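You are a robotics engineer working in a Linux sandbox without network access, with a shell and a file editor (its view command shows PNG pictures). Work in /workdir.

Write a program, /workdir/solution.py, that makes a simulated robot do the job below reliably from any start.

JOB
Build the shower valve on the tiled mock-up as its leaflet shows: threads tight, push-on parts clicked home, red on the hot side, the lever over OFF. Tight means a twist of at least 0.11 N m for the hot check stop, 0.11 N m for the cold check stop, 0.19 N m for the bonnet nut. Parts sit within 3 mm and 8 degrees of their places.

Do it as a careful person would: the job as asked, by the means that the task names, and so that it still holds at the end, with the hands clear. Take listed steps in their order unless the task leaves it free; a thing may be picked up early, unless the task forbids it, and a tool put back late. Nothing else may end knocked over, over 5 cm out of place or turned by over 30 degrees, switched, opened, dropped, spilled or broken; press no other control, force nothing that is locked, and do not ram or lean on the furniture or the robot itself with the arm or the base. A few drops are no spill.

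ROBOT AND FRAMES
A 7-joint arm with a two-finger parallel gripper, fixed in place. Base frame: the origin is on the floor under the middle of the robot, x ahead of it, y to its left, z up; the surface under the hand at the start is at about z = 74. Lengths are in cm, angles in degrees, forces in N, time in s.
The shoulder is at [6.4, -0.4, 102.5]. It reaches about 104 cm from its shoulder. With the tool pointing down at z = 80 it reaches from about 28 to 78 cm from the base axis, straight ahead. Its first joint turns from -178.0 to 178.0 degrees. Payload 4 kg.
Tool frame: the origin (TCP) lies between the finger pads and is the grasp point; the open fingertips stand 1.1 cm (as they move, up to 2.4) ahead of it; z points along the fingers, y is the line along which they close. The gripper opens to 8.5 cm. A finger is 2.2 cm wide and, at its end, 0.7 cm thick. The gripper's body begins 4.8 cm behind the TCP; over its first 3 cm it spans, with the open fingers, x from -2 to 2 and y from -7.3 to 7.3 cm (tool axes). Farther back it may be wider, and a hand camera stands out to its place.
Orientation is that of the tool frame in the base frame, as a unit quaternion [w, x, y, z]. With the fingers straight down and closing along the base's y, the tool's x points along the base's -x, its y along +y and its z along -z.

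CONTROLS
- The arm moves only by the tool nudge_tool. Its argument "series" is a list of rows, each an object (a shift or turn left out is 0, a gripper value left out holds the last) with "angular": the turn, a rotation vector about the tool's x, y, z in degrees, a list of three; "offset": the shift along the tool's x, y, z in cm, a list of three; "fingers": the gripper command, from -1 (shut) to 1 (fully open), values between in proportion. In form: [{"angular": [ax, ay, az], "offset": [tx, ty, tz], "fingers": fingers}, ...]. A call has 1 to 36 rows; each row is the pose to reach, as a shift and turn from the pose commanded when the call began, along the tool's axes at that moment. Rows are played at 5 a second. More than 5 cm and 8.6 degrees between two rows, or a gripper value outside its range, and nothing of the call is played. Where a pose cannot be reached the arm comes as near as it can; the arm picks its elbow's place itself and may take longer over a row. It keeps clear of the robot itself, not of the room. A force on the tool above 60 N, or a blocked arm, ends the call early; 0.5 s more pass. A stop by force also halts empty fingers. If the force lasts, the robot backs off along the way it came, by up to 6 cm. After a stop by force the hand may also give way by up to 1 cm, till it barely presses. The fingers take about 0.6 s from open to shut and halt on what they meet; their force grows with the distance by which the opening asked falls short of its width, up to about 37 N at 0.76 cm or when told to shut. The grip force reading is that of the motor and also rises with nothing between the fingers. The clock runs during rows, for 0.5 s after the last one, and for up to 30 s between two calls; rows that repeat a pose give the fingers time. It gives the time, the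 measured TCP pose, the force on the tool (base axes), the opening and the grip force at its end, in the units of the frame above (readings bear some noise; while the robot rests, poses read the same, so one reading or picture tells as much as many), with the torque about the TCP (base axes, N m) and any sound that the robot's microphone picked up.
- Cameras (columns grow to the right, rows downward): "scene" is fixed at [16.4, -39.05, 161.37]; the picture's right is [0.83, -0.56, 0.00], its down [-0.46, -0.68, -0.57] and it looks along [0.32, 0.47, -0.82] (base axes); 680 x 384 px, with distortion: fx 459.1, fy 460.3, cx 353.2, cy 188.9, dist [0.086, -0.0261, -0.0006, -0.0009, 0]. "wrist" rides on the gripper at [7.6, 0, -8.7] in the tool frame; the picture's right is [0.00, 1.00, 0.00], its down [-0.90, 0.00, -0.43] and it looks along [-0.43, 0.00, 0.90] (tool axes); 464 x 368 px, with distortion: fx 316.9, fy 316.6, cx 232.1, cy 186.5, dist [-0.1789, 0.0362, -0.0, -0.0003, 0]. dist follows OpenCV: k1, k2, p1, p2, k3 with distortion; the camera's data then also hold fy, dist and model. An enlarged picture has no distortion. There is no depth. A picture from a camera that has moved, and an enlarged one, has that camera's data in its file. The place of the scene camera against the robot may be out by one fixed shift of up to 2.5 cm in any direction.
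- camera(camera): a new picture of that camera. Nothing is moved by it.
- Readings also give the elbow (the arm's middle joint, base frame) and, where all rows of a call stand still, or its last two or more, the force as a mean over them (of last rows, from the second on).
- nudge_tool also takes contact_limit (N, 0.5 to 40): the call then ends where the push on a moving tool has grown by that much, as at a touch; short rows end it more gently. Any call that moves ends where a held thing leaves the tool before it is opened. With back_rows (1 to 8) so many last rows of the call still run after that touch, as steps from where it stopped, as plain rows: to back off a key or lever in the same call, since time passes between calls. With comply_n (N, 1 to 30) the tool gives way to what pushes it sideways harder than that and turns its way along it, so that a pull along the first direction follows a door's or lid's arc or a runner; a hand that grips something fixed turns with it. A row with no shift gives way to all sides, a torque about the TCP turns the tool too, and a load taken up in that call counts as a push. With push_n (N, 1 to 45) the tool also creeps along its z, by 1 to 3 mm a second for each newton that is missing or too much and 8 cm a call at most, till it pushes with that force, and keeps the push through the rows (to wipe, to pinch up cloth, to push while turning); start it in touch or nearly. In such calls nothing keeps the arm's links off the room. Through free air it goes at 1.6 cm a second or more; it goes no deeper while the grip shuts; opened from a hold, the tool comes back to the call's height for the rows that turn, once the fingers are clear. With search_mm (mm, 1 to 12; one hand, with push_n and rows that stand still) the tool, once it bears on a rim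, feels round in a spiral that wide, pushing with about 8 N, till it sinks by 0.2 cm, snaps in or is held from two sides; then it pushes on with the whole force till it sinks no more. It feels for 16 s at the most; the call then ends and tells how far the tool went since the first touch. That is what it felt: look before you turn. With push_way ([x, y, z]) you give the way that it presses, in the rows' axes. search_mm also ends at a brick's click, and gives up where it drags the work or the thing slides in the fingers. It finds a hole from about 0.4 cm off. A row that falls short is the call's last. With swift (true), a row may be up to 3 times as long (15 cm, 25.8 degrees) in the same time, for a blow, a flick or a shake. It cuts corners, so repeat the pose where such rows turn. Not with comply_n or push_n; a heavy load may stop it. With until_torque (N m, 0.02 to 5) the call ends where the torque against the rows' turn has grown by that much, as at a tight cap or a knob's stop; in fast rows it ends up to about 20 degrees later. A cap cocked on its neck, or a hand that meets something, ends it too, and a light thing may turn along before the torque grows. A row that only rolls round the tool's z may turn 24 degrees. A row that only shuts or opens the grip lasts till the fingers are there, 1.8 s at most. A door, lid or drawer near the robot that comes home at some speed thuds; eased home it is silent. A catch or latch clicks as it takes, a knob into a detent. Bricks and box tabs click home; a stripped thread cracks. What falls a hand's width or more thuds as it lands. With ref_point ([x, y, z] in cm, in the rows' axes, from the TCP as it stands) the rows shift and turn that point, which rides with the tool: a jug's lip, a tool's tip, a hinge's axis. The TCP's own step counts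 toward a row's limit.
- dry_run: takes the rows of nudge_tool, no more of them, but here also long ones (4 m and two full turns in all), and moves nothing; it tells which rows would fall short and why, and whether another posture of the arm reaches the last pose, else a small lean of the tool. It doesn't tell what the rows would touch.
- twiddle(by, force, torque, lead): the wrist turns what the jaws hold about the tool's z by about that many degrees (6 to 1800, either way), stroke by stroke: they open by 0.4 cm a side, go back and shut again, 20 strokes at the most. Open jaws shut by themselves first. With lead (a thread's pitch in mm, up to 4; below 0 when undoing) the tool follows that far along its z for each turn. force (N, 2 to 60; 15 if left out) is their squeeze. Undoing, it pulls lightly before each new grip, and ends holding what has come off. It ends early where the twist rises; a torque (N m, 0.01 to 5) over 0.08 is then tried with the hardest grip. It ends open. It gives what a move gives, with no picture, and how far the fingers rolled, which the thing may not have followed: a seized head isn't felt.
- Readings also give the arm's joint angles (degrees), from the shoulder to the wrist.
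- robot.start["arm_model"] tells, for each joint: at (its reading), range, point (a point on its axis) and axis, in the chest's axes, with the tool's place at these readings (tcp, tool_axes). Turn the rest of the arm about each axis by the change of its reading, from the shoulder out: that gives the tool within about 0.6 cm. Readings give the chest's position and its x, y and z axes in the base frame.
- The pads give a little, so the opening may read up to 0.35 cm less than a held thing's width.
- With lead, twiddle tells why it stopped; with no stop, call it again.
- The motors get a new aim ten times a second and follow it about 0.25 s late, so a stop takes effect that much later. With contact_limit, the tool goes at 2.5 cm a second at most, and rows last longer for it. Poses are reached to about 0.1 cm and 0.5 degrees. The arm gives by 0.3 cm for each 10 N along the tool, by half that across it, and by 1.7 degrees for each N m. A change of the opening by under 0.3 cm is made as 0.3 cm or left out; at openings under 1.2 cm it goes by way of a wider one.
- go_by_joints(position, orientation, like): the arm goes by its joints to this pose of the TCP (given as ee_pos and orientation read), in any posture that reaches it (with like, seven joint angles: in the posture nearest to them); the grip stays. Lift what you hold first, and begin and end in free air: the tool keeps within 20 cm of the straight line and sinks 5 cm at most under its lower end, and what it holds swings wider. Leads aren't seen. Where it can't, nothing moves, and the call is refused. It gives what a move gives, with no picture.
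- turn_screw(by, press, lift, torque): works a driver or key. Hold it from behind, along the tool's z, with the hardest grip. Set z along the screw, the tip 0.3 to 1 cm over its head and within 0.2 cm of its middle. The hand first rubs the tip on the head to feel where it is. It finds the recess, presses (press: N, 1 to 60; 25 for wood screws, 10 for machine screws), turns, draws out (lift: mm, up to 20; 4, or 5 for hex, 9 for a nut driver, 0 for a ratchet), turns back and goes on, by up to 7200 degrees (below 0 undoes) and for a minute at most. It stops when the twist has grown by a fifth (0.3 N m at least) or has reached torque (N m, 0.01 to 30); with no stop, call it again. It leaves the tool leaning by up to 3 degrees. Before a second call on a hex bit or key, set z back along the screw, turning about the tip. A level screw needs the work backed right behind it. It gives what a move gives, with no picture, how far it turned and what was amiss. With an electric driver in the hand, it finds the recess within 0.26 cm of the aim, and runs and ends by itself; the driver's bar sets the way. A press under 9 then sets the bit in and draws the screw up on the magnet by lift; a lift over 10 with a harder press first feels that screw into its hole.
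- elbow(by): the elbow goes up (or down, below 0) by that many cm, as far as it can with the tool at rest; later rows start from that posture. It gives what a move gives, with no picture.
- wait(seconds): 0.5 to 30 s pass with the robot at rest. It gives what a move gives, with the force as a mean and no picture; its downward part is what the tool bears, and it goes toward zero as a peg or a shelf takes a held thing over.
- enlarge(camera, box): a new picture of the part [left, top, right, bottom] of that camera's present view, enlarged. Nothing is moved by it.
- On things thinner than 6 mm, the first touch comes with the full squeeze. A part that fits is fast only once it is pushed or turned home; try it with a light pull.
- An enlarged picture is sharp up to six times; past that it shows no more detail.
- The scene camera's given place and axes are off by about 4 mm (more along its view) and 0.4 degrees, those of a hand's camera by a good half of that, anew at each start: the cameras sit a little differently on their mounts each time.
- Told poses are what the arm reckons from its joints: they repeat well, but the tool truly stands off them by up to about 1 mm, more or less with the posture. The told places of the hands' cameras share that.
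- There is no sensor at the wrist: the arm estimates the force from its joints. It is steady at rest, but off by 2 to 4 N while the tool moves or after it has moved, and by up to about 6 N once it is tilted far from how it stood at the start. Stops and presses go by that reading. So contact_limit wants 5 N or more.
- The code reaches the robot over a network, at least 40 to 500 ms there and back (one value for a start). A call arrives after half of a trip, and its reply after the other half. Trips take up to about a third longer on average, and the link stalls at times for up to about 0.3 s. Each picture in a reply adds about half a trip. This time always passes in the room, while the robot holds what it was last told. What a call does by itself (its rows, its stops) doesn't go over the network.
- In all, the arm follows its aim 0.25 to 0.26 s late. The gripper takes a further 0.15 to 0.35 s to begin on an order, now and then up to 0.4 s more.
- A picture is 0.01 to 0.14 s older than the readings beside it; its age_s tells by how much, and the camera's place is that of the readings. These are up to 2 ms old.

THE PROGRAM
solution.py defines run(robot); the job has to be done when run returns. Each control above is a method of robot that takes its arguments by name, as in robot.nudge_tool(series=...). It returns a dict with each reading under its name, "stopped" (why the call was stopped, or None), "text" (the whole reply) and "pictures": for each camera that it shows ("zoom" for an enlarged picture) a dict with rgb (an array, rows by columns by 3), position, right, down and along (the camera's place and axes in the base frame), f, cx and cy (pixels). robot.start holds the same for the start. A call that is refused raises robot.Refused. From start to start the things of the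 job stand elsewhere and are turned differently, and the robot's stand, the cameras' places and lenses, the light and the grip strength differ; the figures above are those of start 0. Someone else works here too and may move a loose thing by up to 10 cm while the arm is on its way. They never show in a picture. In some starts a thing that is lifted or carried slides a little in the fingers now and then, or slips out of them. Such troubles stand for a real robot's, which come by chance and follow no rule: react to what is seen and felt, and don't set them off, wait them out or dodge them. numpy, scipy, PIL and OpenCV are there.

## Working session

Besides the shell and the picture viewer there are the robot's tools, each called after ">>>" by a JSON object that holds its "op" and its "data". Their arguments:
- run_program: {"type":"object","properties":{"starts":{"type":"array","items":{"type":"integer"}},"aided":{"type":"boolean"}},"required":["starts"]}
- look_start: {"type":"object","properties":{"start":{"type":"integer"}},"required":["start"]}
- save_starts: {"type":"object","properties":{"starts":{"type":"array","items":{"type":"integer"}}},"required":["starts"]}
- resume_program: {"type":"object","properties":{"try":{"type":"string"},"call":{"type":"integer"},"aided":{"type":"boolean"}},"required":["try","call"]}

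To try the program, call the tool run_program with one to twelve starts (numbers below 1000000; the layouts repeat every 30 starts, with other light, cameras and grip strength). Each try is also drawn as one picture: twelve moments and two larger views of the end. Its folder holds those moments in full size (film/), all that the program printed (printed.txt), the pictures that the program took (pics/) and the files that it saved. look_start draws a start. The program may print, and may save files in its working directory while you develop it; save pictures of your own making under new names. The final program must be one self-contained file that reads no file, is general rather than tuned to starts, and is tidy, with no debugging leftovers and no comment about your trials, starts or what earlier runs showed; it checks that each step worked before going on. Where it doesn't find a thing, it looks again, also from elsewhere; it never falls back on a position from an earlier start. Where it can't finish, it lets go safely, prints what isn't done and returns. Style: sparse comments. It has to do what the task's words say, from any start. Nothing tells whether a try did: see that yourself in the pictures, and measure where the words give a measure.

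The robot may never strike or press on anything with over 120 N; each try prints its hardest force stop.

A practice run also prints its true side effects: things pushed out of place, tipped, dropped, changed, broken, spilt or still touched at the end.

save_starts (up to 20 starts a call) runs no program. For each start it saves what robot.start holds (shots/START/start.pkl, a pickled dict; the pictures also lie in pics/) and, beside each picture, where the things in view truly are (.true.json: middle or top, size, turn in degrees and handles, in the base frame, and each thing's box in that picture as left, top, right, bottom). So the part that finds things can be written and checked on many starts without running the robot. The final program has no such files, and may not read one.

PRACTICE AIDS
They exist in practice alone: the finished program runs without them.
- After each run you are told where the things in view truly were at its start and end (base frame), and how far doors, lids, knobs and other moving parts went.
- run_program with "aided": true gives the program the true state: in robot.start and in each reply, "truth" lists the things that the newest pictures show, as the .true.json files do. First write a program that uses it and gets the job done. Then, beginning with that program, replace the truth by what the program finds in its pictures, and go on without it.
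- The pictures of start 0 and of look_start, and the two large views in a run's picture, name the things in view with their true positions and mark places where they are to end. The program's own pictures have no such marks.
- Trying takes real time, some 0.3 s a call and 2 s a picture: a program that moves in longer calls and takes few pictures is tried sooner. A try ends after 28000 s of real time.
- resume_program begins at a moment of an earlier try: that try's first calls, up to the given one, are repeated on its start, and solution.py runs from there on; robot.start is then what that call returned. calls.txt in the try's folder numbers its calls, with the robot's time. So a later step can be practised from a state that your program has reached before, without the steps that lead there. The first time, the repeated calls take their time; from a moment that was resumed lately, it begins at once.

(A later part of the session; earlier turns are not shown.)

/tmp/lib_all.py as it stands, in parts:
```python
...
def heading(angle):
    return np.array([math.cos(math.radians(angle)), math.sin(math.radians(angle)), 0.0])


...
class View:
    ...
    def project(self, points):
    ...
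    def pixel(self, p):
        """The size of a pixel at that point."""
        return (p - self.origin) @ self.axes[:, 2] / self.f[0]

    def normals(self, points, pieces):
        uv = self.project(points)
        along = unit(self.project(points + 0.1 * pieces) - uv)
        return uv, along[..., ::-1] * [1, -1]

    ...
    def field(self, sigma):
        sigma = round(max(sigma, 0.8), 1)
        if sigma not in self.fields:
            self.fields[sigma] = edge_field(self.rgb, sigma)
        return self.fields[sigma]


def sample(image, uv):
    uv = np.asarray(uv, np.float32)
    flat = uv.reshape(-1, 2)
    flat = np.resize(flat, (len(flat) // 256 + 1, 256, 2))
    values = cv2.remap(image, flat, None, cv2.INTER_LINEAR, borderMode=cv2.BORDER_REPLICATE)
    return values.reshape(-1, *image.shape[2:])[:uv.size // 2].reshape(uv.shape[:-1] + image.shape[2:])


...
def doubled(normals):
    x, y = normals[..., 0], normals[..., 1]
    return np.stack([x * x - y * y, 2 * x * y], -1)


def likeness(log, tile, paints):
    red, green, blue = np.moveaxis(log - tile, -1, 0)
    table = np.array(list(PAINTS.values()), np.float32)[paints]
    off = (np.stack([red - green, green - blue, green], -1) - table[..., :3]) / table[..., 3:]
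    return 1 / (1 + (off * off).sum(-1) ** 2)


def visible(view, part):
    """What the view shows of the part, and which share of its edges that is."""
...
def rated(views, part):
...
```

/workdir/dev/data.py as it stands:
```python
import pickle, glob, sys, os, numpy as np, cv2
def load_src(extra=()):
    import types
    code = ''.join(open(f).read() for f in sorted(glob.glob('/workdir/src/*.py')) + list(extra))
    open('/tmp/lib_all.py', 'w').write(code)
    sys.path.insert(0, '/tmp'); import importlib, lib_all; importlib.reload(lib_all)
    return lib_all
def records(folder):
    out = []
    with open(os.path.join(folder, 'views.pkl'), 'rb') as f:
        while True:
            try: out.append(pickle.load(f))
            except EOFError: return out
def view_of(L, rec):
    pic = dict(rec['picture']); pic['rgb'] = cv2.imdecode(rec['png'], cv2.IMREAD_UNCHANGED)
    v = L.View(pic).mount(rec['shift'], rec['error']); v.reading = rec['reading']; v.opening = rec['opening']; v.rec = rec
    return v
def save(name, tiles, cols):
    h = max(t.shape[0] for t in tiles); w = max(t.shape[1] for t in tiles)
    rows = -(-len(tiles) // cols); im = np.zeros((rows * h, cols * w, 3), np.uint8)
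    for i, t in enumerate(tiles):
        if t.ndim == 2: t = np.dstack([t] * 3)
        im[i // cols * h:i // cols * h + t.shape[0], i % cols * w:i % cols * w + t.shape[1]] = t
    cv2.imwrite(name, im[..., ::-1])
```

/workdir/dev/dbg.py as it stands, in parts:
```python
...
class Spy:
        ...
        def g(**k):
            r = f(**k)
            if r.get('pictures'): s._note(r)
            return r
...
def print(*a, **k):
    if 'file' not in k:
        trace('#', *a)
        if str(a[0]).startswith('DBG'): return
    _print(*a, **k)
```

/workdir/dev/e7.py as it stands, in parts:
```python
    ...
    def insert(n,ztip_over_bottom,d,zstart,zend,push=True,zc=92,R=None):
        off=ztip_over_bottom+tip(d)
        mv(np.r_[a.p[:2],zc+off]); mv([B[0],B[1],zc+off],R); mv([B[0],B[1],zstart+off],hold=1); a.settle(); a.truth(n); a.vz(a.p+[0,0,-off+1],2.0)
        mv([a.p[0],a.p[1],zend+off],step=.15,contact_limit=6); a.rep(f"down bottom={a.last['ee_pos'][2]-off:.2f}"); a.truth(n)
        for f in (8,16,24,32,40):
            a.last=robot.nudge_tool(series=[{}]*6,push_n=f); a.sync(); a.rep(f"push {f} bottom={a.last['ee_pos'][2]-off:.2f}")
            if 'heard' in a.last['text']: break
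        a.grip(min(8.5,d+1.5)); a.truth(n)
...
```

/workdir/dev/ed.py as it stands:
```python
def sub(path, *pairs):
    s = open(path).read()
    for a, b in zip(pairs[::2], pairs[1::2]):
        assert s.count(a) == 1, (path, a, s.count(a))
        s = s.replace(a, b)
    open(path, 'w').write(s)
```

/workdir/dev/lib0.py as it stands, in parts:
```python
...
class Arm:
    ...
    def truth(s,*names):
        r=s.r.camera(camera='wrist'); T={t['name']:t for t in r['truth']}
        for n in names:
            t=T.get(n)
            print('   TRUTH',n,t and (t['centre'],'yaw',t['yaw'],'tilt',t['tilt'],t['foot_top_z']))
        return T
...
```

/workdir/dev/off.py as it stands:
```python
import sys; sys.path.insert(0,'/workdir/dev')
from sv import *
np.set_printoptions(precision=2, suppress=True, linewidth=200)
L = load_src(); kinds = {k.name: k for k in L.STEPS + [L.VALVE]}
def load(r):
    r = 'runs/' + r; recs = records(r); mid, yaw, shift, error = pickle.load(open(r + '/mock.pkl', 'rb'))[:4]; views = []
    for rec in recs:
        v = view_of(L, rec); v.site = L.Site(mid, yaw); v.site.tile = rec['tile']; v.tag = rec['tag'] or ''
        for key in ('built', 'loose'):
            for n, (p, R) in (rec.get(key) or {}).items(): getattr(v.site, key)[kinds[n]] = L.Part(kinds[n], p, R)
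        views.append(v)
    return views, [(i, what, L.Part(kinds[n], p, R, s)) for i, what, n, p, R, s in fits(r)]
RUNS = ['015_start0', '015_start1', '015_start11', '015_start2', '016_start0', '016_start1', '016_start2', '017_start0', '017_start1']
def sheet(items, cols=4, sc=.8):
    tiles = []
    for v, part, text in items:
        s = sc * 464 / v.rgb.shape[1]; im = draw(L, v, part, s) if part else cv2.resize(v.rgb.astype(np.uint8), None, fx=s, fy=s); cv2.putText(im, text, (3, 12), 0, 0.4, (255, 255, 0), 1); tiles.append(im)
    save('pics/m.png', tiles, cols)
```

>>> {"op": "run_program", "data": {"starts": [10,11,12,13,14,15], "aided": true}}

```text
start 10: the program ran to its end; ended at 701 s after 246 calls; force stops 0; side effects: none; picture: runs/022_start10/film.png
truly, at the start (base frame, cm): scald limit ring middle [71.9, -19.2, 74.8], turned 35.0 degrees; chrome sleeve middle [67.0, -25.5, 76.5], turned -173.0 degrees; shower trim plate middle [56.7, 24.9, 75.6], turned -145.0 degrees; hot check stop middle [43.5, -15.7, 75.0], turned -143.0 degrees; cold check stop middle [72.7, -39.1, 75.0], turned 55.0 degrees; mixer cartridge middle [46.7, -0.6, 75.7], turned -78.0 degrees; bonnet nut middle [56.8, -16.7, 75.3], turned -157.0 degrees; handle spline middle [52.1, -24.3, 74.9], turned 111.0 degrees; shower lever middle [81.5, 30.5, 75.8], turned 143.0 degrees; index cap middle [65.7, -32.6, 74.7], turned -20.0 degrees; air fill nipple middle [52.0, 44.2, 77.4], turned -90.0 degrees; hammer arrestor middle [59.0, 44.2, 78.9], turned -90.0 degrees; blue riser pipe middle [52.0, 50.8, 77.6], turned -90.0 degrees; red riser pipe middle [59.0, 50.8, 77.6], turned -90.0 degrees; test gauge middle [66.0, 44.2, 78.6], turned -90.0 degrees
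truly, at the end (base frame, cm): scald limit ring middle [71.9, -19.2, 74.8], turned 35.0 degrees; chrome sleeve middle [67.0, -25.5, 76.5], turned -173.0 degrees; shower trim plate middle [56.7, 24.9, 75.6], turned -145.0 degrees; hot check stop middle [60.0, 3.5, 80.2], turned 142.0 degrees; cold check stop middle [60.0, -7.5, 80.2], turned 11.0 degrees; mixer cartridge middle [46.7, -0.6, 75.7], turned -78.0 degrees; bonnet nut middle [56.8, -16.7, 75.3], turned -157.0 degrees; handle spline middle [52.1, -24.3, 74.9], turned 111.0 degrees; shower lever middle [81.5, 30.5, 75.8], turned 143.0 degrees; index cap middle [65.7, -32.6, 74.7], turned -20.0 degrees
hot check stop: forced drop
cold check stop: forced drop
mixer cartridge: there is no way there
mixer cartridge: there is no way there
mixer cartridge: there is no way there
mixer cartridge: there is no way there
mixer cartridge: there is no way there
mixer cartridge: there is no way there
mixer cartridge: there is no way there
mixer cartridge: there is no way there
mixer cartridge: there is no way there
mixer cartridge: there is no way there
mixer cartridge: there is no way there
mixer cartridge: there is no way there
mixer cartridge: there is no way there
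mixer cartridge: there is no way there
FAILED the mixer cartridge would not go in
Stopped: the mixer cartridge would not go in. Not done: mixer cartridge, bonnet nut, scald limit ring, chrome sleeve, trim plate, handle spline, lever, index cap.

start 11: the program ran to its end; ended at 3033 s after 1279 calls; force stops 0; side effects: sv cold on the floor; picture: runs/022_start11/film.png
truly, at the start (base frame, cm): scald limit ring middle [55.6, -31.1, 74.8], turned 58.0 degrees; chrome sleeve middle [73.5, -46.4, 76.5], turned 46.0 degrees; shower trim plate middle [46.1, 17.7, 75.6], turned -177.0 degrees; hot check stop middle [56.9, -51.2, 75.0], turned 3.0 degrees; cold check stop middle [41.7, -16.9, 75.0], turned -151.0 degrees; mixer cartridge middle [74.9, -3.4, 75.7], turned 75.0 degrees; bonnet nut middle [49.3, -33.4, 75.3], turned -174.0 degrees; handle spline middle [67.3, -29.3, 74.9], turned 97.0 degrees; shower lever middle [87.0, 20.9, 75.8], turned 100.0 degrees; index cap middle [55.2, -23.3, 74.7], turned -18.0 degrees
truly, at the end (base frame, cm): chrome sleeve middle [60.1, -7.0, 82.1], turned 21.0 degrees; shower trim plate middle [60.0, -7.1, 81.4], turned -91.0 degrees; handle spline middle [60.0, -7.0, 86.0], turned -77.0 degrees; shower lever middle [90.0, 22.8, 75.5], turned 176.0 degrees; index cap middle [59.0, -20.4, 74.7], turned -36.0 degrees
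hot check stop: it is not where it was
hot check stop: forced drop
cold check stop: forced drop
FAILED the cold check stop was not found
mixer cartridge: forced drop
bonnet nut: forced drop
scald limit ring: forced drop
chrome sleeve: forced drop
trim plate: forced drop
handle spline: forced drop
lever: forced drop
lever: the jaws closed to 0.0 cm
lever: the hand cannot take it where it lies
lever: the hand cannot take it where it lies
lever: the jaws closed to 0.0 cm
lever: the jaws closed to 0.0 cm
lever: the hand cannot take it where it lies
lever: the hand cannot take it where it lies
lever: the jaws closed to 0.0 cm
lever: there is no way there
lever: there is no way there
lever: there is no way there
lever: there is no way there
backing off: the arm fell short of its aim
lever: there is no way there
backing off: the arm fell short of its aim
FAILED the lever would not go in
Stopped: the lever would not go in. Not done: lever, index cap.

start 12: the program ran to its end; ended at 1739 s after 761 calls; force stops 0; side effects: none; picture: runs/022_start12/film.png
truly, at the start (base frame, cm): scald limit ring middle [74.5, -8.4, 74.8], turned -167.0 degrees; chrome sleeve middle [62.5, -33.6, 76.5], turned -145.0 degrees; shower trim plate middle [55.7, 27.5, 75.6], turned -117.0 degrees; hot check stop middle [53.0, -26.1, 75.0], turned -96.0 degrees; cold check stop middle [73.7, -20.5, 75.0], turned -42.0 degrees; mixer cartridge middle [55.6, -16.5, 75.7], turned 174.0 degrees; bonnet nut middle [81.3, -20.1, 75.3], turned 85.0 degrees; handle spline middle [44.8, -10.6, 74.9], turned -30.0 degrees; shower lever middle [74.8, 29.5, 75.8], turned -180.0 degrees; index cap middle [46.6, -20.2, 74.7], turned -9.0 degrees
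truly, at the end (base frame, cm): chrome sleeve middle [60.0, 7.9, 82.1], turned -54.0 degrees; shower trim plate middle [60.0, 7.9, 81.4], turned -90.0 degrees; shower lever middle [56.7, 8.0, 86.6], turned -90.0 degrees; index cap middle [60.0, 8.0, 88.6], turned 19.0 degrees
hot check stop: forced drop
cold check stop: it is not where it was
cold check stop: forced drop
mixer cartridge: forced drop
bonnet nut: forced drop
scald limit ring: forced drop
chrome sleeve: forced drop
trim plate: forced drop
handle spline: forced drop
lever: forced drop
index cap: forced drop
The valve is built.

start 13: the program ran to its end; ended at 1863 s after 756 calls; force stops 0; side effects: none; picture: runs/022_start13/film.png
truly, at the start (base frame, cm): scald limit ring middle [54.2, -22.9, 74.8], turned -26.0 degrees; chrome sleeve middle [53.0, -36.1, 76.5], turned -63.0 degrees; shower trim plate middle [50.2, 24.8, 75.6], turned -78.0 degrees; hot check stop middle [67.6, 11.3, 75.0], turned -75.0 degrees; cold check stop middle [49.2, -16.8, 75.0], turned 80.0 degrees; mixer cartridge middle [73.7, -26.5, 75.7], turned 52.0 degrees; bonnet nut middle [74.4, -9.2, 75.3], turned 12.0 degrees; handle spline middle [48.5, -27.3, 74.9], turned -28.0 degrees; shower lever middle [69.4, 29.2, 75.8], turned 179.0 degrees; index cap middle [78.4, -36.1, 74.7], turned -35.0 degrees; air fill nipple middle [52.0, 44.2, 77.4], turned -90.0 degrees; hammer arrestor middle [59.0, 44.2, 78.9], turned -90.0 degrees; blue riser pipe middle [52.0, 50.8, 77.6], turned -90.0 degrees
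truly, at the end (base frame, cm): chrome sleeve middle [60.0, -2.0, 82.1], turned -86.0 degrees; shower trim plate middle [60.0, -2.0, 81.4], turned -89.0 degrees; shower lever middle [56.8, -2.0, 86.6], turned -90.0 degrees; index cap middle [74.1, -6.3, 74.7], turned -13.0 degrees
hot check stop: forced drop
cold check stop: forced drop
mixer cartridge: forced drop
bonnet nut: forced drop
scald limit ring: it is not where it was
scald limit ring: forced drop
chrome sleeve: forced drop
trim plate: forced drop
handle spline: forced drop
lever: forced drop
index cap: forced drop
index cap: the hand cannot take it where it lies
index cap: the hand cannot take it where it lies
index cap: the hand cannot take it where it lies
index cap: the hand cannot take it where it lies
index cap: the hand cannot take it where it lies
index cap: the hand cannot take it where it lies
index cap: the hand cannot take it where it lies
index cap: the hand cannot take it where it lies
index cap: the hand cannot take it where it lies
index cap: the hand cannot take it where it lies
index cap: the hand cannot take it where it lies
index cap: the hand cannot take it where it lies
index cap: the hand cannot take it where it lies
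FAILED the index cap would not go in
Stopped: the index cap would not go in. Not done: index cap.

start 14: the program ran to its end; ended at 1693 s after 799 calls; force stops 0; side effects: none; picture: runs/022_start14/film.png
truly, at the start (base frame, cm): chrome sleeve middle [72.7, -5.5, 76.5], turned -163.0 degrees; shower trim plate middle [61.2, 33.8, 75.6], turned -175.0 degrees; hot check stop middle [53.6, -8.9, 75.0], turned -176.0 degrees; cold check stop middle [72.0, -16.0, 75.0], turned -43.0 degrees; mixer cartridge middle [57.6, -17.3, 75.7], turned -16.0 degrees; bonnet nut middle [53.9, -32.8, 75.3], turned -132.0 degrees; handle spline middle [76.2, -24.8, 74.9], turned -111.0 degrees; shower lever middle [43.6, 17.2, 75.8], turned -100.0 degrees; index cap middle [40.3, -5.1, 74.7], turned 19.0 degrees
truly, at the end (base frame, cm): chrome sleeve middle [60.0, 7.9, 82.1], turned -64.0 degrees; shower trim plate middle [60.0, 7.9, 81.4], turned -90.0 degrees; shower lever middle [56.8, 8.0, 86.6], turned -89.0 degrees; index cap middle [60.0, 8.0, 88.6], turned 57.0 degrees
hot check stop: forced drop
cold check stop: forced drop
mixer cartridge: forced drop
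bonnet nut: forced drop
scald limit ring: forced drop
chrome sleeve: forced drop
trim plate: forced drop
handle spline: forced drop
lever: forced drop
lever: the part slipped out of the fingers
lever: the part slipped out of the fingers
index cap: forced drop
The valve is built.

start 15: the program ran to its end; ended at 1708 s after 834 calls; force stops 0; side effects: none; picture: runs/022_start15/film.png
truly, at the start (base frame, cm): scald limit ring middle [68.8, -9.6, 74.8], turned 97.0 degrees; chrome sleeve middle [48.2, -3.6, 76.5], turned -25.0 degrees; shower trim plate middle [62.4, 28.5, 75.6], turned 53.0 degrees; hot check stop middle [74.9, -29.4, 75.0], turned 25.0 degrees; cold check stop middle [66.9, -35.2, 75.0], turned 164.0 degrees; mixer cartridge middle [61.2, -16.7, 75.7], turned -33.0 degrees; bonnet nut middle [35.3, -16.5, 75.3], turned -173.0 degrees; handle spline middle [72.4, -15.1, 74.9], turned -144.0 degrees; shower lever middle [84.2, 27.8, 75.8], turned 152.0 degrees; index cap middle [50.4, -11.3, 74.7], turned -149.0 degrees
truly, at the end (base frame, cm): chrome sleeve middle [65.1, 3.0, 82.1], turned 57.0 degrees; shower trim plate middle [65.1, 3.0, 81.4], turned -89.0 degrees; shower lever middle [61.8, 3.0, 86.6], turned -90.0 degrees; index cap middle [65.0, 3.0, 88.6], turned 149.0 degrees
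hot check stop: forced drop
cold check stop: forced drop
mixer cartridge: forced drop
bonnet nut: forced drop
bonnet nut: the part slipped out of the fingers
scald limit ring: forced drop
scald limit ring: the part slipped out of the fingers
chrome sleeve: forced drop
trim plate: forced drop
handle spline: forced drop
lever: forced drop
lever: the part slipped out of the fingers
index cap: forced drop
The valve is built.
```

```bash
cd /workdir; echo "--10"; awk '/DBG == mixer/{f=1} f' runs/022_start10/trace.txt | cut -c1-200 | head -24; echo "--11 cold"; awk '/DBG == cold/{f=1} f' runs/022_start11/trace.txt | cut -c1-200 | grep -B5 -A8 "DBG forced" | head -16; echo "--13"; grep "^[#*]" runs/022_start13/trace.txt | awk '/forced drop index/{f=1} f' | cut -c1-200 | head -8; grep "leaflet" runs/022_start1[013]/trace.txt
```

```text
--10
# DBG == mixer cartridge 477.5
  480.7 nudge 12  [46.58, 0.29, 85.02] [-80.0, 12.1, -0.0] F [1.6, -1.3, 1.4] w 0.0 j [31, 30, 30, 113, -4, 39, -82] 
  482.0 elbow 0 {'by': 30} [46.56, 0.28, 85.03] [-79.8, 12.2, -0.1] F [0.9, -1.1, 0.0] w 0.0 j [22, 29, 18, 113, 6, 39, -91] ['out of reach, approached as far as the arm can: row 1']
  483.5 nudge 1  [46.55, 0.28, 85.04] [-79.8, 12.1, -0.0] F [0.9, -1.2, 0.1] w 8.49 j [22, 29, 18, 113, 6, 39, -91] 
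  view 37 inspect mixer cartridge
* first mixer cartridge 0.79/31.7 at [46.71 -0.66 75.75] tip 90 yaw -78 others [(31,0.78,0,-90),(-2,0.19,0,90),(-8,0.06,1,0),(-11,0.01,1,0)] | true ([46.7, -0.6, 75.7], -78.0, 90)
  486.4 nudge 7  [45.85, -5.34, 83.84] [260.0, -24.1, 0.3] F [2.5, -0.6, -0.9] w 8.49 j [-26, 33, -1, 111, -32, 47, -50] 
  view 38 inspect mixer cartridge
* inspect mixer cartridge 0.78/61.5 at [46.71 -0.65 75.75] tip 90 yaw -78 others [] | true ([46.7, -0.6, 75.7], -78.0, 90)
# mixer cartridge: there is no way there
  493.7 nudge 4  [45.91, -5.33, 87.88] [259.9, -24.2, -0.0] F [1.8, -1.5, 0.7] w 8.49 j [-26, 29, 0, 108, -30, 53, -54] 
  495.9 nudge 7  [46.51, 0.27, 85.0] [-80.2, 11.9, -0.2] F [-0.9, -0.8, 0.2] w 8.49 j [20, 29, 14, 112, 8, 40, -93] 
  view 39 inspect mixer cartridge
* first mixer cartridge 0.79/31.8 at [46.73 -0.68 75.75] tip 90 yaw -77 others [(31,0.78,0,-90),(-1,0.19,0,90),(-10,0.02,1,0),(-10,0.0,1,0)] | true ([46.7, -0.6, 75.7], -78.0, 90)
  498.7 nudge 7  [45.91, -5.4, 83.77] [260.0, -24.3, -0.2] F [1.8, -2.2, 0.8] w 8.49 j [-29, 34, -6, 110, -29, 46, -54] 
  view 40 inspect mixer cartridge
* inspect mixer cartridge 0.78/61.5 at [46.72 -0.69 75.75] tip 90 yaw -78 others [] | true ([46.7, -0.6, 75.7], -78.0, 90)
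# mixer cartridge: there is no way there
  506.1 nudge 4  [45.87, -5.29, 87.84] [260.1, -24.1, -0.2] F [1.9, 0.5, -0.8] w 8.49 j [-28, 29, -4, 108, -27, 52, -57] 
  508.2 nudge 7  [46.55, 0.32, 85.09] [-80.0, 12.3, -0.0] F [0.7, -1.7, -0.1] w 8.49 j [18, 28, 11, 112, 11, 40, -96] 
  view 41 inspect mixer cartridge
* first mixer cartridge 0.80/32.2 at [46.71 -0.71 75.75] tip 90 yaw -78 others [(32,0.79,0,-90),(-2,0.19,0,90),(-8,0.07,1,0),(-11,0.0,1,0)] | true ([46.7, -0.6, 75.7], -78.0, 90)
  511.0 nudge 7  [45.82, -5.3, 83.79] [259.9, -23.8, 0.1] F [1.7, 0.2, 1.8] w 8.49 j [-32, 34, -10, 111, -26, 45, -57] 
  view 42 inspect mixer cartridge
--11 cold
  325.7 nudge 6 {'contact_limit': 7} [41.66, -16.9, 76.9] [-30.0, -0.3, 0.1] F [0.6, 0.5, -0.8] w 3.55 j [-18, 37, 10, 116, -14, 28, 9] 
  326.8 nudge 2  [41.69, -16.91, 76.95] [-30.0, -0.1, 0.1] F [0.4, 0.5, -0.7] w 3.55 j [-18, 37, 10, 116, -14, 28, 9] 
  328.1 nudge 1  [41.7, -16.95, 76.95] [-30.0, -0.0, -0.4] F [-0.8, -0.8, 0.3] w 2.08 j [-18, 37, 10, 116, -13, 27, 8] 
  329.7 nudge 4 {'contact_limit': 30} [41.66, -16.92, 79.44] [-30.0, -0.0, -0.4] F [-0.4, -1.6, -2.7] w 2.08 j [-17, 34, 12, 116, -12, 31, 7] 
  331.6 nudge 6  [48.99, -14.16, 84.75] [-50.8, -0.0, -0.3] F [-0.7, -0.6, -0.3] w 3.26 j [-5, 34, 20, 102, -15, 47, -19] 
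# DBG forced drop cold check stop 4 of 9 [ 49.  -14.2  84.8]
# cold check stop: forced drop
  333.1 nudge 4  [48.93, -14.17, 88.8] [-50.7, 0.2, -0.1] F [-1.3, -0.4, -1.5] w 3.26 j [-4, 30, 21, 100, -13, 53, -20] 
  336.6 nudge 14  [34.73, -25.97, 93.78] [219.5, -24.1, 0.2] F [-0.6, -1.9, -0.3] w 3.26 j [-32, 23, 39, 110, -41, 67, -49] ['heard: thud, thud, thud, thud']
  337.9 elbow 0 {'by': 30} [34.78, -25.95, 93.69] [219.6, -24.0, 0.2] F [-0.9, -2.0, -1.0] w 3.26 j [-39, 22, 29, 110, -38, 64, -52] ['out of reach, approached as far as the arm can: row 1']
  339.6 nudge 1  [34.78, -25.95, 93.7] [219.6, -24.1, 0.2] F [-0.9, -2.0, -1.1] w 8.51 j [-39, 22, 30, 110, -38, 64, -52] 
  view 37 search cold check stop
  343.9 nudge 10  [42.31, -28.74, 98.3] [-70.3, -8.0, 0.2] F [-1.5, -0.9, -0.1] w 8.51 j [-30, 29, 18, 81, -12, 79, -21] 
  346.4 nudge 9  [42.59, -25.59, 99.52] [-7.5, 11.4, -0.2] F [-1.0, -1.4, -0.2] w 8.51 j [-36, 15, 3, 100, -8, 55, 36] 
--
  521.7 nudge 2  [75.57, -1.33, 77.0] [74.9, -7.8, 0.0] F [4.0, 0.9, 4.7] w 2.4 j [3, 72, 4, 31, 4, 79, 72] 
--13
# DBG forced drop index cap 13 of 26 [ 69.4 -13.4  85.5]
# index cap: forced drop
* sight index cap 0.40/1.5 at [56.6  -8.61 80.55] tip 0 yaw 0 | true ([74.1, -6.3, 74.7], -13.0, 180)
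* first index cap 0.35/0.9 at [54.75 -7.18 80.55] tip 0 yaw 0 others [(1,0.35,1,0),(1,0.32,-1,0),(0,0.26,-1,0),(0,0.2,1,0)] | true ([74.1, -6.3, 74.7], -13.0, 180)
* inspect index cap 0.37/2.5 at [54.63 -6.91 80.68] tip 51 yaw -95 others [(3,0.37,1,0),(3,0.34,1,0),(2,0.38,1,0),(2,0.35,1,0)] | true ([74.1, -6.3, 74.7], -13.0, 180)
# index cap: the hand cannot take it where it lies
* first index cap 0.33/1.3 at [54.09 -6.15 80.83] tip 36 yaw -128 others [(1,0.33,1,0),(0,0.31,-1,0),(0,0.21,1,0),(-1,0.14,1,0)] | true ([74.1, -6.3, 74.7], -13.0, 180)
* inspect index cap 0.35/2.1 at [53.87 -5.89 80.68] tip 51 yaw -106 others [(2,0.35,1,0),(2,0.33,-1,0),(2,0.32,1,0),(2,0.31,1,0)] | true ([74.1, -6.3, 74.7], -13.0, 180)
runs/022_start10/trace.txt:# DBG leaflet 0.3 [89.1 -2.6 74. ] -90.5
runs/022_start11/trace.txt:# DBG leaflet 0.3 [89.1 -7.7 74. ] -90.5
runs/022_start13/trace.txt:# DBG leaflet 0.3 [89.  -2.6 74. ] -90.5
```

```bash
cd /workdir && grep "^[#*]" runs/022_start11/trace.txt | awk '/DBG == lever/{f=1} f' | grep -v first | cut -c1-190 | head -40; awk '/DBG == lever/{f=1} f' runs/022_start11/trace.txt | grep -B7 -A3 "no way there" | head -24 | cut -c1-200
```

```text
# DBG == lever 1468.2
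* inspect lever 0.58/42.3 at [83.9  20.21 75.8 ] tip 0 yaw 10 others [(19,0.42,-1,0)] | true ([87.0, 20.9, 75.8], 100.0, 0)
* hover lever 0.59/61.0 at [83.91 20.22 75.8 ] tip 0 yaw 10 others [(19,0.61,1,0),(18,0.6,1,0)] | true ([87.0, 20.9, 75.8], 100.0, 0)
# DBG forced drop lever 5 of 20 [81.4 18.7 90.8]
# lever: forced drop
* sight lever 0.52/14.8 at [77.54  6.01 76.08] tip 90 yaw -89 | true ([90.0, 22.8, 75.5], 176.0, 90)
* inspect lever 0.29/6.4 at [76.79  1.19 77.27] tip 82 yaw 84 others [(2,0.24,0,0),(-10,0.14,1,0),(-10,0.12,-1,0)] | true ([90.0, 22.8, 75.5], 176.0, 90)
* sight lever 0.34/4.7 at [83.41  1.5  82.68] tip 90 yaw -88 | true ([90.0, 22.8, 75.5], 176.0, 90)
* inspect lever 0.34/10.1 at [83.68  5.35 81.45] tip 82 yaw 77 others [(2,0.24,0,0),(-3,0.19,1,0)] | true ([90.0, 22.8, 75.5], 176.0, 90)
* sight lever 0.30/4.2 at [99.87 11.57 76.08] tip 90 yaw 171 | true ([90.0, 22.8, 75.5], 176.0, 90)
* inspect lever 0.21/-1.2 at [98.88  6.22 76.08] tip 90 yaw -52 others [(-3,0.19,-1,0),(-5,0.16,-1,0),(-12,0.12,1,0)] | true ([90.0, 22.8, 75.5], 176.0, 90)
* sight lever 0.47/9.8 at [70.45 -7.02 81.88] tip 90 yaw 88 | true ([90.0, 22.8, 75.5], 176.0, 90)
* inspect lever 0.30/5.2 at [70.8  -6.93 81.76] tip 101 yaw 103 others [(2,0.24,0,0),(1,0.24,0,0)] | true ([90.0, 22.8, 75.5], 176.0, 90)
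* sight lever 0.44/8.3 at [69.43  2.69 81.88] tip 90 yaw -90 | true ([90.0, 22.8, 75.5], 176.0, 90)
* inspect lever 0.38/11.5 at [69.77  2.11 80.13] tip 94 yaw -102 others [(8,0.34,0,0),(2,0.24,0,0)] | true ([90.0, 22.8, 75.5], 176.0, 90)
* sight lever 0.38/6.1 at [69.44 -0.22 81.88] tip 90 yaw -90 | true ([90.0, 22.8, 75.5], 176.0, 90)
* inspect lever 0.38/10.0 at [69.58 -1.27 80.57] tip 99 yaw -98 others [(10,0.37,0,0),(3,0.25,0,0)] | true ([90.0, 22.8, 75.5], 176.0, 90)
* sight lever 0.31/4.7 at [76.75 -1.27 76.08] tip 90 yaw -86 | true ([90.0, 22.8, 75.5], 176.0, 90)
* inspect lever 0.34/11.0 at [76.53 -6.95 78.25] tip 75 yaw -82 others [(0,0.22,0,0)] | true ([90.0, 22.8, 75.5], 176.0, 90)
* sight lever 0.35/5.6 at [ 69.25 -15.55  81.88] tip 90 yaw 89 | true ([90.0, 22.8, 75.5], 176.0, 90)
* inspect lever 0.35/12.3 at [ 69.55 -16.08  80.07] tip 95 yaw 87 others [(3,0.25,0,0),(0,0.22,0,0)] | true ([90.0, 22.8, 75.5], 176.0, 90)
* sight lever 0.34/6.3 at [ 89.28 -29.43  76.08] tip 90 yaw 158 | true ([90.0, 22.8, 75.5], 176.0, 90)
* inspect lever 0.28/6.3 at [100.41 -24.    76.08] tip 90 yaw -172 others [(6,0.28,0,-90),(-8,0.14,0,180)] | true ([90.0, 22.8, 75.5], 176.0, 90)
* sight lever 0.27/3.1 at [86.2 20.4 75.8] tip 0 yaw 5 | true ([90.0, 22.8, 75.5], 176.0, 90)
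* sight lever 0.27/2.0 at [86.83 21.75 75.8 ] tip 180 yaw 13 | true ([90.0, 22.8, 75.5], 176.0, 90)
* sight lever 0.36/6.9 at [48.23 -2.2  81.88] tip 90 yaw 88 | true ([90.0, 22.8, 75.5], 176.0, 90)
* inspect lever 0.25/2.3 at [50.9   2.04 79.25] tip 104 yaw 86 others [(-6,0.15,0,180)] | true ([90.0, 22.8, 75.5], 176.0, 90)
* sight lever 0.34/5.6 at [48.53  5.35 81.6 ] tip 180 yaw -98 | true ([90.0, 22.8, 75.5], 176.0, 90)
* inspect lever 0.29/4.9 at [50.56  2.02 79.65] tip 88 yaw -92 others [(-1,0.21,0,180)] | true ([90.0, 22.8, 75.5], 176.0, 90)
* sight lever 0.33/5.9 at [48.25  3.81 81.88] tip 90 yaw -89 | true ([90.0, 22.8, 75.5], 176.0, 90)
* sight lever 0.24/0.9 at [55.46  4.68 76.08] tip 90 yaw -4 | true ([90.0, 22.8, 75.5], 176.0, 90)
* sight lever 0.28/3.4 at [48.64  0.16 81.88] tip 90 yaw -92 | true ([90.0, 22.8, 75.5], 176.0, 90)
* sight lever 0.27/2.3 at [ 57.47 -19.98  75.8 ] tip 0 yaw 162 | true ([90.0, 22.8, 75.5], 176.0, 90)
* sight lever 0.23/0.5 at [58.48 -7.84 86.38] tip 90 yaw -104 | true ([90.0, 22.8, 75.5], 176.0, 90)
* sight lever 0.22/0.1 at [ 67.89 -10.07  81.88] tip 90 yaw 75 | true ([90.0, 22.8, 75.5], 176.0, 90)
* sight lever 0.40/6.5 at [ 69.19 -16.9   81.88] tip 90 yaw 89 | true ([90.0, 22.8, 75.5], 176.0, 90)
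* sight lever 0.31/4.8 at [76.54 -8.06 76.08] tip 90 yaw -82 | true ([90.0, 22.8, 75.5], 176.0, 90)
* inspect lever 0.31/8.0 at [77.25 -5.44 73.4 ] tip 71 yaw 87 others [(-1,0.21,0,0),(-2,0.2,0,0),(-3,0.19,0,0),(-12,0.11,1,0)] | true ([90.0, 22.8, 75.5], 176.0, 90)
* sight lever 0.30/4.3 at [ 70.05 -12.46  81.88] tip 90 yaw -85 | true ([90.0, 22.8, 75.5], 176.0, 90)
* inspect lever 0.30/7.0 at [ 69.66 -11.88  80.96] tip 100 yaw 88 others [(-2,0.2,0,0),(-4,0.18,0,0)] | true ([90.0, 22.8, 75.5], 176.0, 90)
  3008.4 nudge 2  [93.97, 30.17, 82.28] [59.0, 39.9, -27.7] F [0.9, -3.6, 0.1] w 4.99 j [15, 76, -2, 31, -20, 28, 68] 
  3011.2 nudge 10 {'contact_limit': 7} [95.86, 29.07, 78.12] [59.0, 39.9, -27.7] F [-0.7, -3.0, -1.4] w 4.99 j [14, 84, -2, 20, -19, 32, 68] 
  3012.3 nudge 2  [95.85, 29.09, 78.14] [59.0, 39.9, -27.7] F [-0.7, -3.0, -1.5] w 4.99 j [14, 84, -2, 20, -19, 32, 68] 
  3013.4 nudge 2  [95.92, 29.17, 78.11] [58.8, 40.1, -28.2] F [-0.6, -3.5, -1.8] w 4.99 j [14, 84, -2, 20, -19, 31, 69] 
  3014.6 nudge 1  [95.91, 29.16, 78.08] [58.8, 40.1, -28.2] F [-0.8, -4.0, -1.8] w 0.0 j [14, 84, -2, 20, -19, 31, 69] 
# lever: the jaws closed to 0.0 cm
  3016.1 nudge 4  [95.92, 29.12, 82.12] [58.8, 40.1, -28.2] F [0.6, -3.8, -2.6] w 0.0 j [14, 81, -2, 21, -19, 33, 67] 
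# lever: there is no way there
  3017.7 nudge 4  [95.99, 29.17, 86.16] [58.9, 40.0, -28.3] F [-0.8, -3.1, -1.8] w 0.0 j [14, 78, -1, 19, -18, 37, 65] 
# lever: there is no way there
  3020.1 nudge 4  [95.95, 29.15, 90.14] [58.9, 39.9, -28.2] F [-0.7, -3.7, -2.0] w 0.0 j [14, 76, 0, 16, -17, 42, 63] 
# lever: there is no way there
  3021.7 nudge 4  [95.95, 29.2, 94.07] [59.0, 39.8, -28.1] F [0.4, -3.6, -1.6] w 0.0 j [14, 79, 2, 2, -16, 53, 59] 
# lever: there is no way there
  3023.6 nudge 4  [95.8, 29.1, 96.18] [58.7, 40.1, -28.5] F [0.3, -4.5, -1.6] w 0.0 j [14, 78, 6, 2, -20, 54, 58] ['out of reach, approached as far as the arm can: row 3 (row 3: joint 4 at its end (1 
# backing off: the arm fell short of its aim
# lever: there is no way there
  3026.2 nudge 4  [95.51, 29.12, 97.98] [58.5, 40.4, -28.6] F [-0.3, -5.1, -1.5] w 0.0 j [15, 76, 14, 4, -27, 55, 58] ['out of reach, approached as far as the arm can: row 3 (row 3: joint 4 at its end
# backing off: the arm fell short of its aim
# FAILED the lever would not go in
```

```bash
cd /workdir && cat > dev/h1.py <<'EOF'
# labelled fits -> features
from off import *
import glob
def labelled(runs, whats=('inspect', 'sight')):
    for r in runs:
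        views, F = load(r); truth = {}; at = 0
        for i, what, part in F:
            while at <= i:
                for t in views[at].rec['truth'] or []: truth[t['name']] = t
                at += 1
            if what not in whats: continue
            t = [t for n, t in truth.items() if n.endswith(part.kind.name)]
            c = part.middle + (3.25 * part.R[:, 0] if part.kind is L.LEVER else 0)
            d = np.linalg.norm(c - t[0]['centre']) if t else 99
            if what == 'sight':
                cands = [j for j in range(max(0, i - 14), i + 1) if views[j].tag.startswith('zoom')]
                j = min(cands, key=lambda j: abs(L.rated([views[j]], part).score - part.score))
                vs = [views[j]]
            else: vs = views[i - 1:i + 1]
            yield r, i, what, part, vs, d
def feats(vs, part):
    out = []
    for v in vs:
        e, p, pa, pt, share = L.visible(v, part)
        if len(e) < 5: out.append((0, 0, 0, 0, 1)); continue
        uv, n = v.normals(e, p); w = np.linalg.norm(p, axis=1); dn = L.doubled(n)
        a = (L.sample(v.field(0.025 / v.pixel(part.middle))[0], uv) * dn).sum(1)
        paint = min(0.2 + 1.2 * L.likeness(L.sample(v.log, v.project(pa)), v.site.tile, pt).mean(), 1) if len(pt) >= 4 else 1
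        k = paint * min(share / .75, 1)
        dirs = L.doubled(np.array([L.heading(x)[:2] for x in range(0, 180, 15)]))
        W = np.maximum(dn @ dirs.T, 0) ** 2 * w[:, None]
        per = (W * a[:, None]).sum(0) / (W.sum(0) + 1e-3)
        out.append((k * (a * w).sum() / w.sum(), k * per.mean(), k * per.min(), k * (np.maximum(a, 0) ** 2 * w).sum() / w.sum(), paint))
    return np.array(out)
if __name__ == '__main__':
    rows = []
    for r, i, what, part, vs, d in labelled(sys.argv[2:]):
        rows.append((r, i, what, part.kind.name, d, part.leans, feats(vs, part)))
    pickle.dump(rows, open(sys.argv[1], 'wb'))
EOF
cd runs; A=$(ls -d 021_* ); B=$(ls -d 022_*); cd ..; python3 dev/h1.py /tmp/a.pkl $A & python3 dev/h1.py /tmp/b.pkl $B; wait; cat > dev/h2.py <<'EOF'
import pickle, numpy as np
rows = pickle.load(open('/tmp/a.pkl', 'rb')) + pickle.load(open('/tmp/b.pkl', 'rb'))
for what in ('inspect', 'sight'):
    for kind in sorted({r[3] for r in rows}):
        T = [r for r in rows if r[2] == what and r[3] == kind and r[4] < .7]; F = [r for r in rows if r[2] == what and r[3] == kind and r[4] > 2.5]
        if not F and what == 'sight': continue
        s = f'{what} {kind[-9:]:9} T{len(T):3} F{len(F):3}'
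        for name, f in (('now', lambda x: x[:, 0].mean()), ('bal', lambda x: x[:, 1].mean()), ('mindir', lambda x: x[:, 2].mean()), ('minview', lambda x: x[:, 0].min()), ('mix', lambda x: (x[:, 0] + x[:, 2]).mean() / 2)):
            t = sorted(f(r[6]) for r in T); g = sorted(f(r[6]) for r in F)
            s += f' | {name} ' + ' '.join(f'{x:.2f}' for x in t[:2]) + ' / ' + ' '.join(f'{x:.2f}' for x in g[-2:])
        print(s)
EOF
python3 dev/h2.py
```

```text
Traceback (most recent call last):
  File "/workdir/dev/h1.py", line 2, in <module>
    from off import *
  File "/workdir/dev/off.py", line 4, in <module>
    L = load_src(); kinds = {k.name: k for k in L.STEPS + [L.VALVE]}
                                                ^^^^^^^
AttributeError: module 'lib_all' has no attribute 'STEPS'
Traceback (most recent call last):
  File "/workdir/dev/h2.py", line 2, in <module>
    rows = pickle.load(open('/tmp/a.pkl', 'rb')) + pickle.load(open('/tmp/b.pkl', 'rb'))
                                                               ~~~~^^^^^^^^^^^^^^^^^^^^
FileNotFoundError: [Errno 2] No such file or directory: '/tmp/b.pkl'
```

```bash
cd /workdir && python3 - <<'EOF'
import sys; sys.path.insert(0, 'dev')
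from ed import sub
sub('dev/data.py', '''    open('/tmp/lib_all.py', 'w').write(code)
    sys.path.insert(0, '/tmp'); import importlib, lib_all; importlib.reload(lib_all)
    return lib_all''', '''    m = types.ModuleType('lib_all'); sys.modules['lib_all'] = m
    exec(compile(code, 'lib_all', 'exec'), m.__dict__)
    return m''')
EOF
cd runs; B=$(ls -d 022_*); cd ..; python3 dev/h1.py /tmp/b.pkl $B; python3 dev/h2.py
```

```text
bash:  6033 Killed                     python3 dev/h1.py /tmp/b.pkl $B
Traceback (most recent call last):
  File "/workdir/dev/h2.py", line 2, in <module>
    rows = pickle.load(open('/tmp/a.pkl', 'rb')) + pickle.load(open('/tmp/b.pkl', 'rb'))
                                                               ~~~~^^^^^^^^^^^^^^^^^^^^
FileNotFoundError: [Errno 2] No such file or directory: '/tmp/b.pkl'
```

```bash
cd /workdir && ls && wc -l src/*.py dev/*.py && cat build.sh && cat src/a_geom.py
```

```text
build.sh
dev
mont.py
pics
runs
shots
solution.py
src
start0
   118 src/a_geom.py
   247 src/b_parts.py
   161 src/c_view.py
   230 src/cc_find.py
   256 src/d_arm.py
   238 src/e_site.py
   442 src/f_job.py
    29 dev/c1.py
    47 dev/c2.py
    14 dev/c3.py
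    24 dev/data.py
    52 dev/dbg.py
    25 dev/drop.py
    17 dev/e1.py
    27 dev/e2.py
    22 dev/e3.py
    26 dev/e4.py
    19 dev/e5.py
    32 dev/e6.py
    30 dev/e7.py
     6 dev/ed.py
     9 dev/f2.py
    70 dev/fitdims.py
    15 dev/g1.py
    13 dev/g2.py
    24 dev/g3.py
    12 dev/g4.py
     7 dev/g5.py
     6 dev/g6.py
    13 dev/g7.py
    10 dev/g8.py
     9 dev/g9.py
    39 dev/h1.py
    11 dev/h2.py
   118 dev/lib0.py
    18 dev/off.py
     1 dev/old.py
    26 dev/p1.py
     7 dev/p2.py
    25 dev/p3.py
    13 dev/p4.py
    23 dev/sv.py
    31 dev/t1.py
    61 dev/t2.py
    16 dev/t3.py
    34 dev/t4.py
    28 dev/tr.py
    11 dev/v1.py
     8 dev/v10.py
    15 dev/v11.py
     9 dev/v12.py
     9 dev/v2.py
    26 dev/v3.py
    18 dev/v4.py
    11 dev/v5.py
    41 dev/v6.py
    34 dev/v7.py
     9 dev/v8.py
    22 dev/v9.py
  2914 total
#!/bin/bash
cd /workdir; cat src/*.py dev/dbg.py "$@" > solution.py
"""Builds the shower valve on the tiled mock-up. Lengths in cm, angles in degrees."""
import itertools
import math
from dataclasses import dataclass, replace

import cv2
import numpy as np
from scipy import ndimage
from scipy.optimize import least_squares
from scipy.spatial.transform import Rotation
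from scipy.stats import qmc

UP = np.array([0.0, 0.0, 1.0])
BENCH = 74.0
TILE = BENCH + 5.8
TILE_HALF, SLOT_U, SLOT_V, STUD_V, LABEL_V = 11.0, 3.2, 7.2, 5.5, 9.3
LEAFLET_HALF, LEAFLET_RUN, LEAFLET_RISE = 21.0, 18.6, 26.5
LENS = np.array([7.56, 0.0, -8.75])
LENS_AXES = np.array([[0, 1, 0], [-0.9026, 0, -0.4305], [-0.4305, 0, 0.9026]]).T
LENS_TILT = 25.5


class Trouble(Exception):
    """A step did not work; it may be tried again."""


class Dropped(Trouble):
    """The held part left the fingers."""


class GiveUp(Exception):
    """The job cannot go on."""


# ---------------------------------------------------------------- geometry

def unit(v):
    v = np.asarray(v, float)
    return v / np.maximum(np.linalg.norm(v, axis=-1, keepdims=True), 1e-9)


def wrap(angle):
    return (angle + 180.0) % 360.0 - 180.0


def heading(angle):
    return np.array([math.cos(math.radians(angle)), math.sin(math.radians(angle)), 0.0])


def bearing(v):
    return math.degrees(math.atan2(v[1], v[0]))


def turn(axis, angle):
    return cv2.Rodrigues(np.asarray(axis, float) * math.radians(angle))[0]


def rotvec(R):
    return Rotation.from_matrix(R).as_rotvec(degrees=True)


def at_height(p, z):
    return np.array([p[0], p[1], z], float)


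def hand_axes(yaw, tilt=0.0, bank=0.0):
    """Fingers down; the camera stands toward yaw, the fingers lean that way by tilt and the jaws slope by bank."""
    return np.column_stack([heading(yaw), heading(yaw - 90), -UP]) @ turn([1, 0, 0], bank) @ turn([0, 1, 0], tilt)


def hand_angles(R):
    yaw = bearing(R[:, 1]) + 90
    return yaw, math.degrees(math.atan2(R[:, 2] @ heading(yaw), R[:, 0] @ heading(yaw))), -math.degrees(math.asin(R[2, 1]))


def fingertip(width):
    """How far the fingertips stand ahead of the TCP at this opening."""
    return 1.1 + 0.925 * (math.sqrt(5.715 ** 2 - (width / 2 - 0.49) ** 2) - 4.304)


def angle_about(axis, a, b):
    return math.degrees(math.atan2(np.cross(a, b) @ axis, a @ b))


class Reach:
    """The arm's postures with the elbow straight up."""

    def __init__(self, start):
        model = start["arm_model"]
        points = np.array(model["point"]) @ np.array(start["chest axes"]) + start["chest position"]
        self.shoulder = at_height(points[0], points[1][2])
        self.upper, self.fore = np.linalg.norm(points[3] - points[1]), np.linalg.norm(points[5] - points[3])
        self.hand = np.linalg.norm(np.subtract(model["tcp"], model["point"][5]))
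        self.longest = self.upper + self.fore - 0.8

    def azimuth(self, p):
        return bearing(p - self.shoulder)

    def radius(self, p):
        return math.hypot(*(p - self.shoulder)[:2])

    def joints(self, p, R):
        wrist = p - R[:, 2] * self.hand - self.shoulder
        span = min(max(np.linalg.norm(wrist), 15), self.upper + self.fore - 0.01)
        elbow = math.acos((span ** 2 - self.upper ** 2 - self.fore ** 2) / (2 * self.upper * self.fore))
        lift = math.atan2(math.hypot(*wrist[:2]), wrist[2]) - math.asin(self.fore * math.sin(elbow) / span)
        out, side = heading(bearing(wrist)), heading(bearing(wrist) + 90)
        forearm = math.sin(lift + elbow) * out + math.cos(lift + elbow) * UP
        hinge = unit(np.cross(forearm, R[:, 2]))
        return np.array([bearing(wrist), math.degrees(lift), 0, math.degrees(elbow),
                         angle_about(-forearm, side, hinge), angle_about(hinge, forearm, R[:, 2]),
                         angle_about(-R[:, 2], hinge, -R[:, 1])])

    def room(self, p, R):
        """About how many degrees are left in the most strained joint; below 0 the pose is out of reach."""
        q = self.joints(p, R)
        spare = self.longest - np.linalg.norm(p - R[:, 2] * self.hand - self.shoulder)
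        return min(4 * spare, 2 * q[1] - 10, 138 - q[3], 100 - abs(q[4]), 112 - q[5], q[5] - 12, 168 - abs(q[6]))
```

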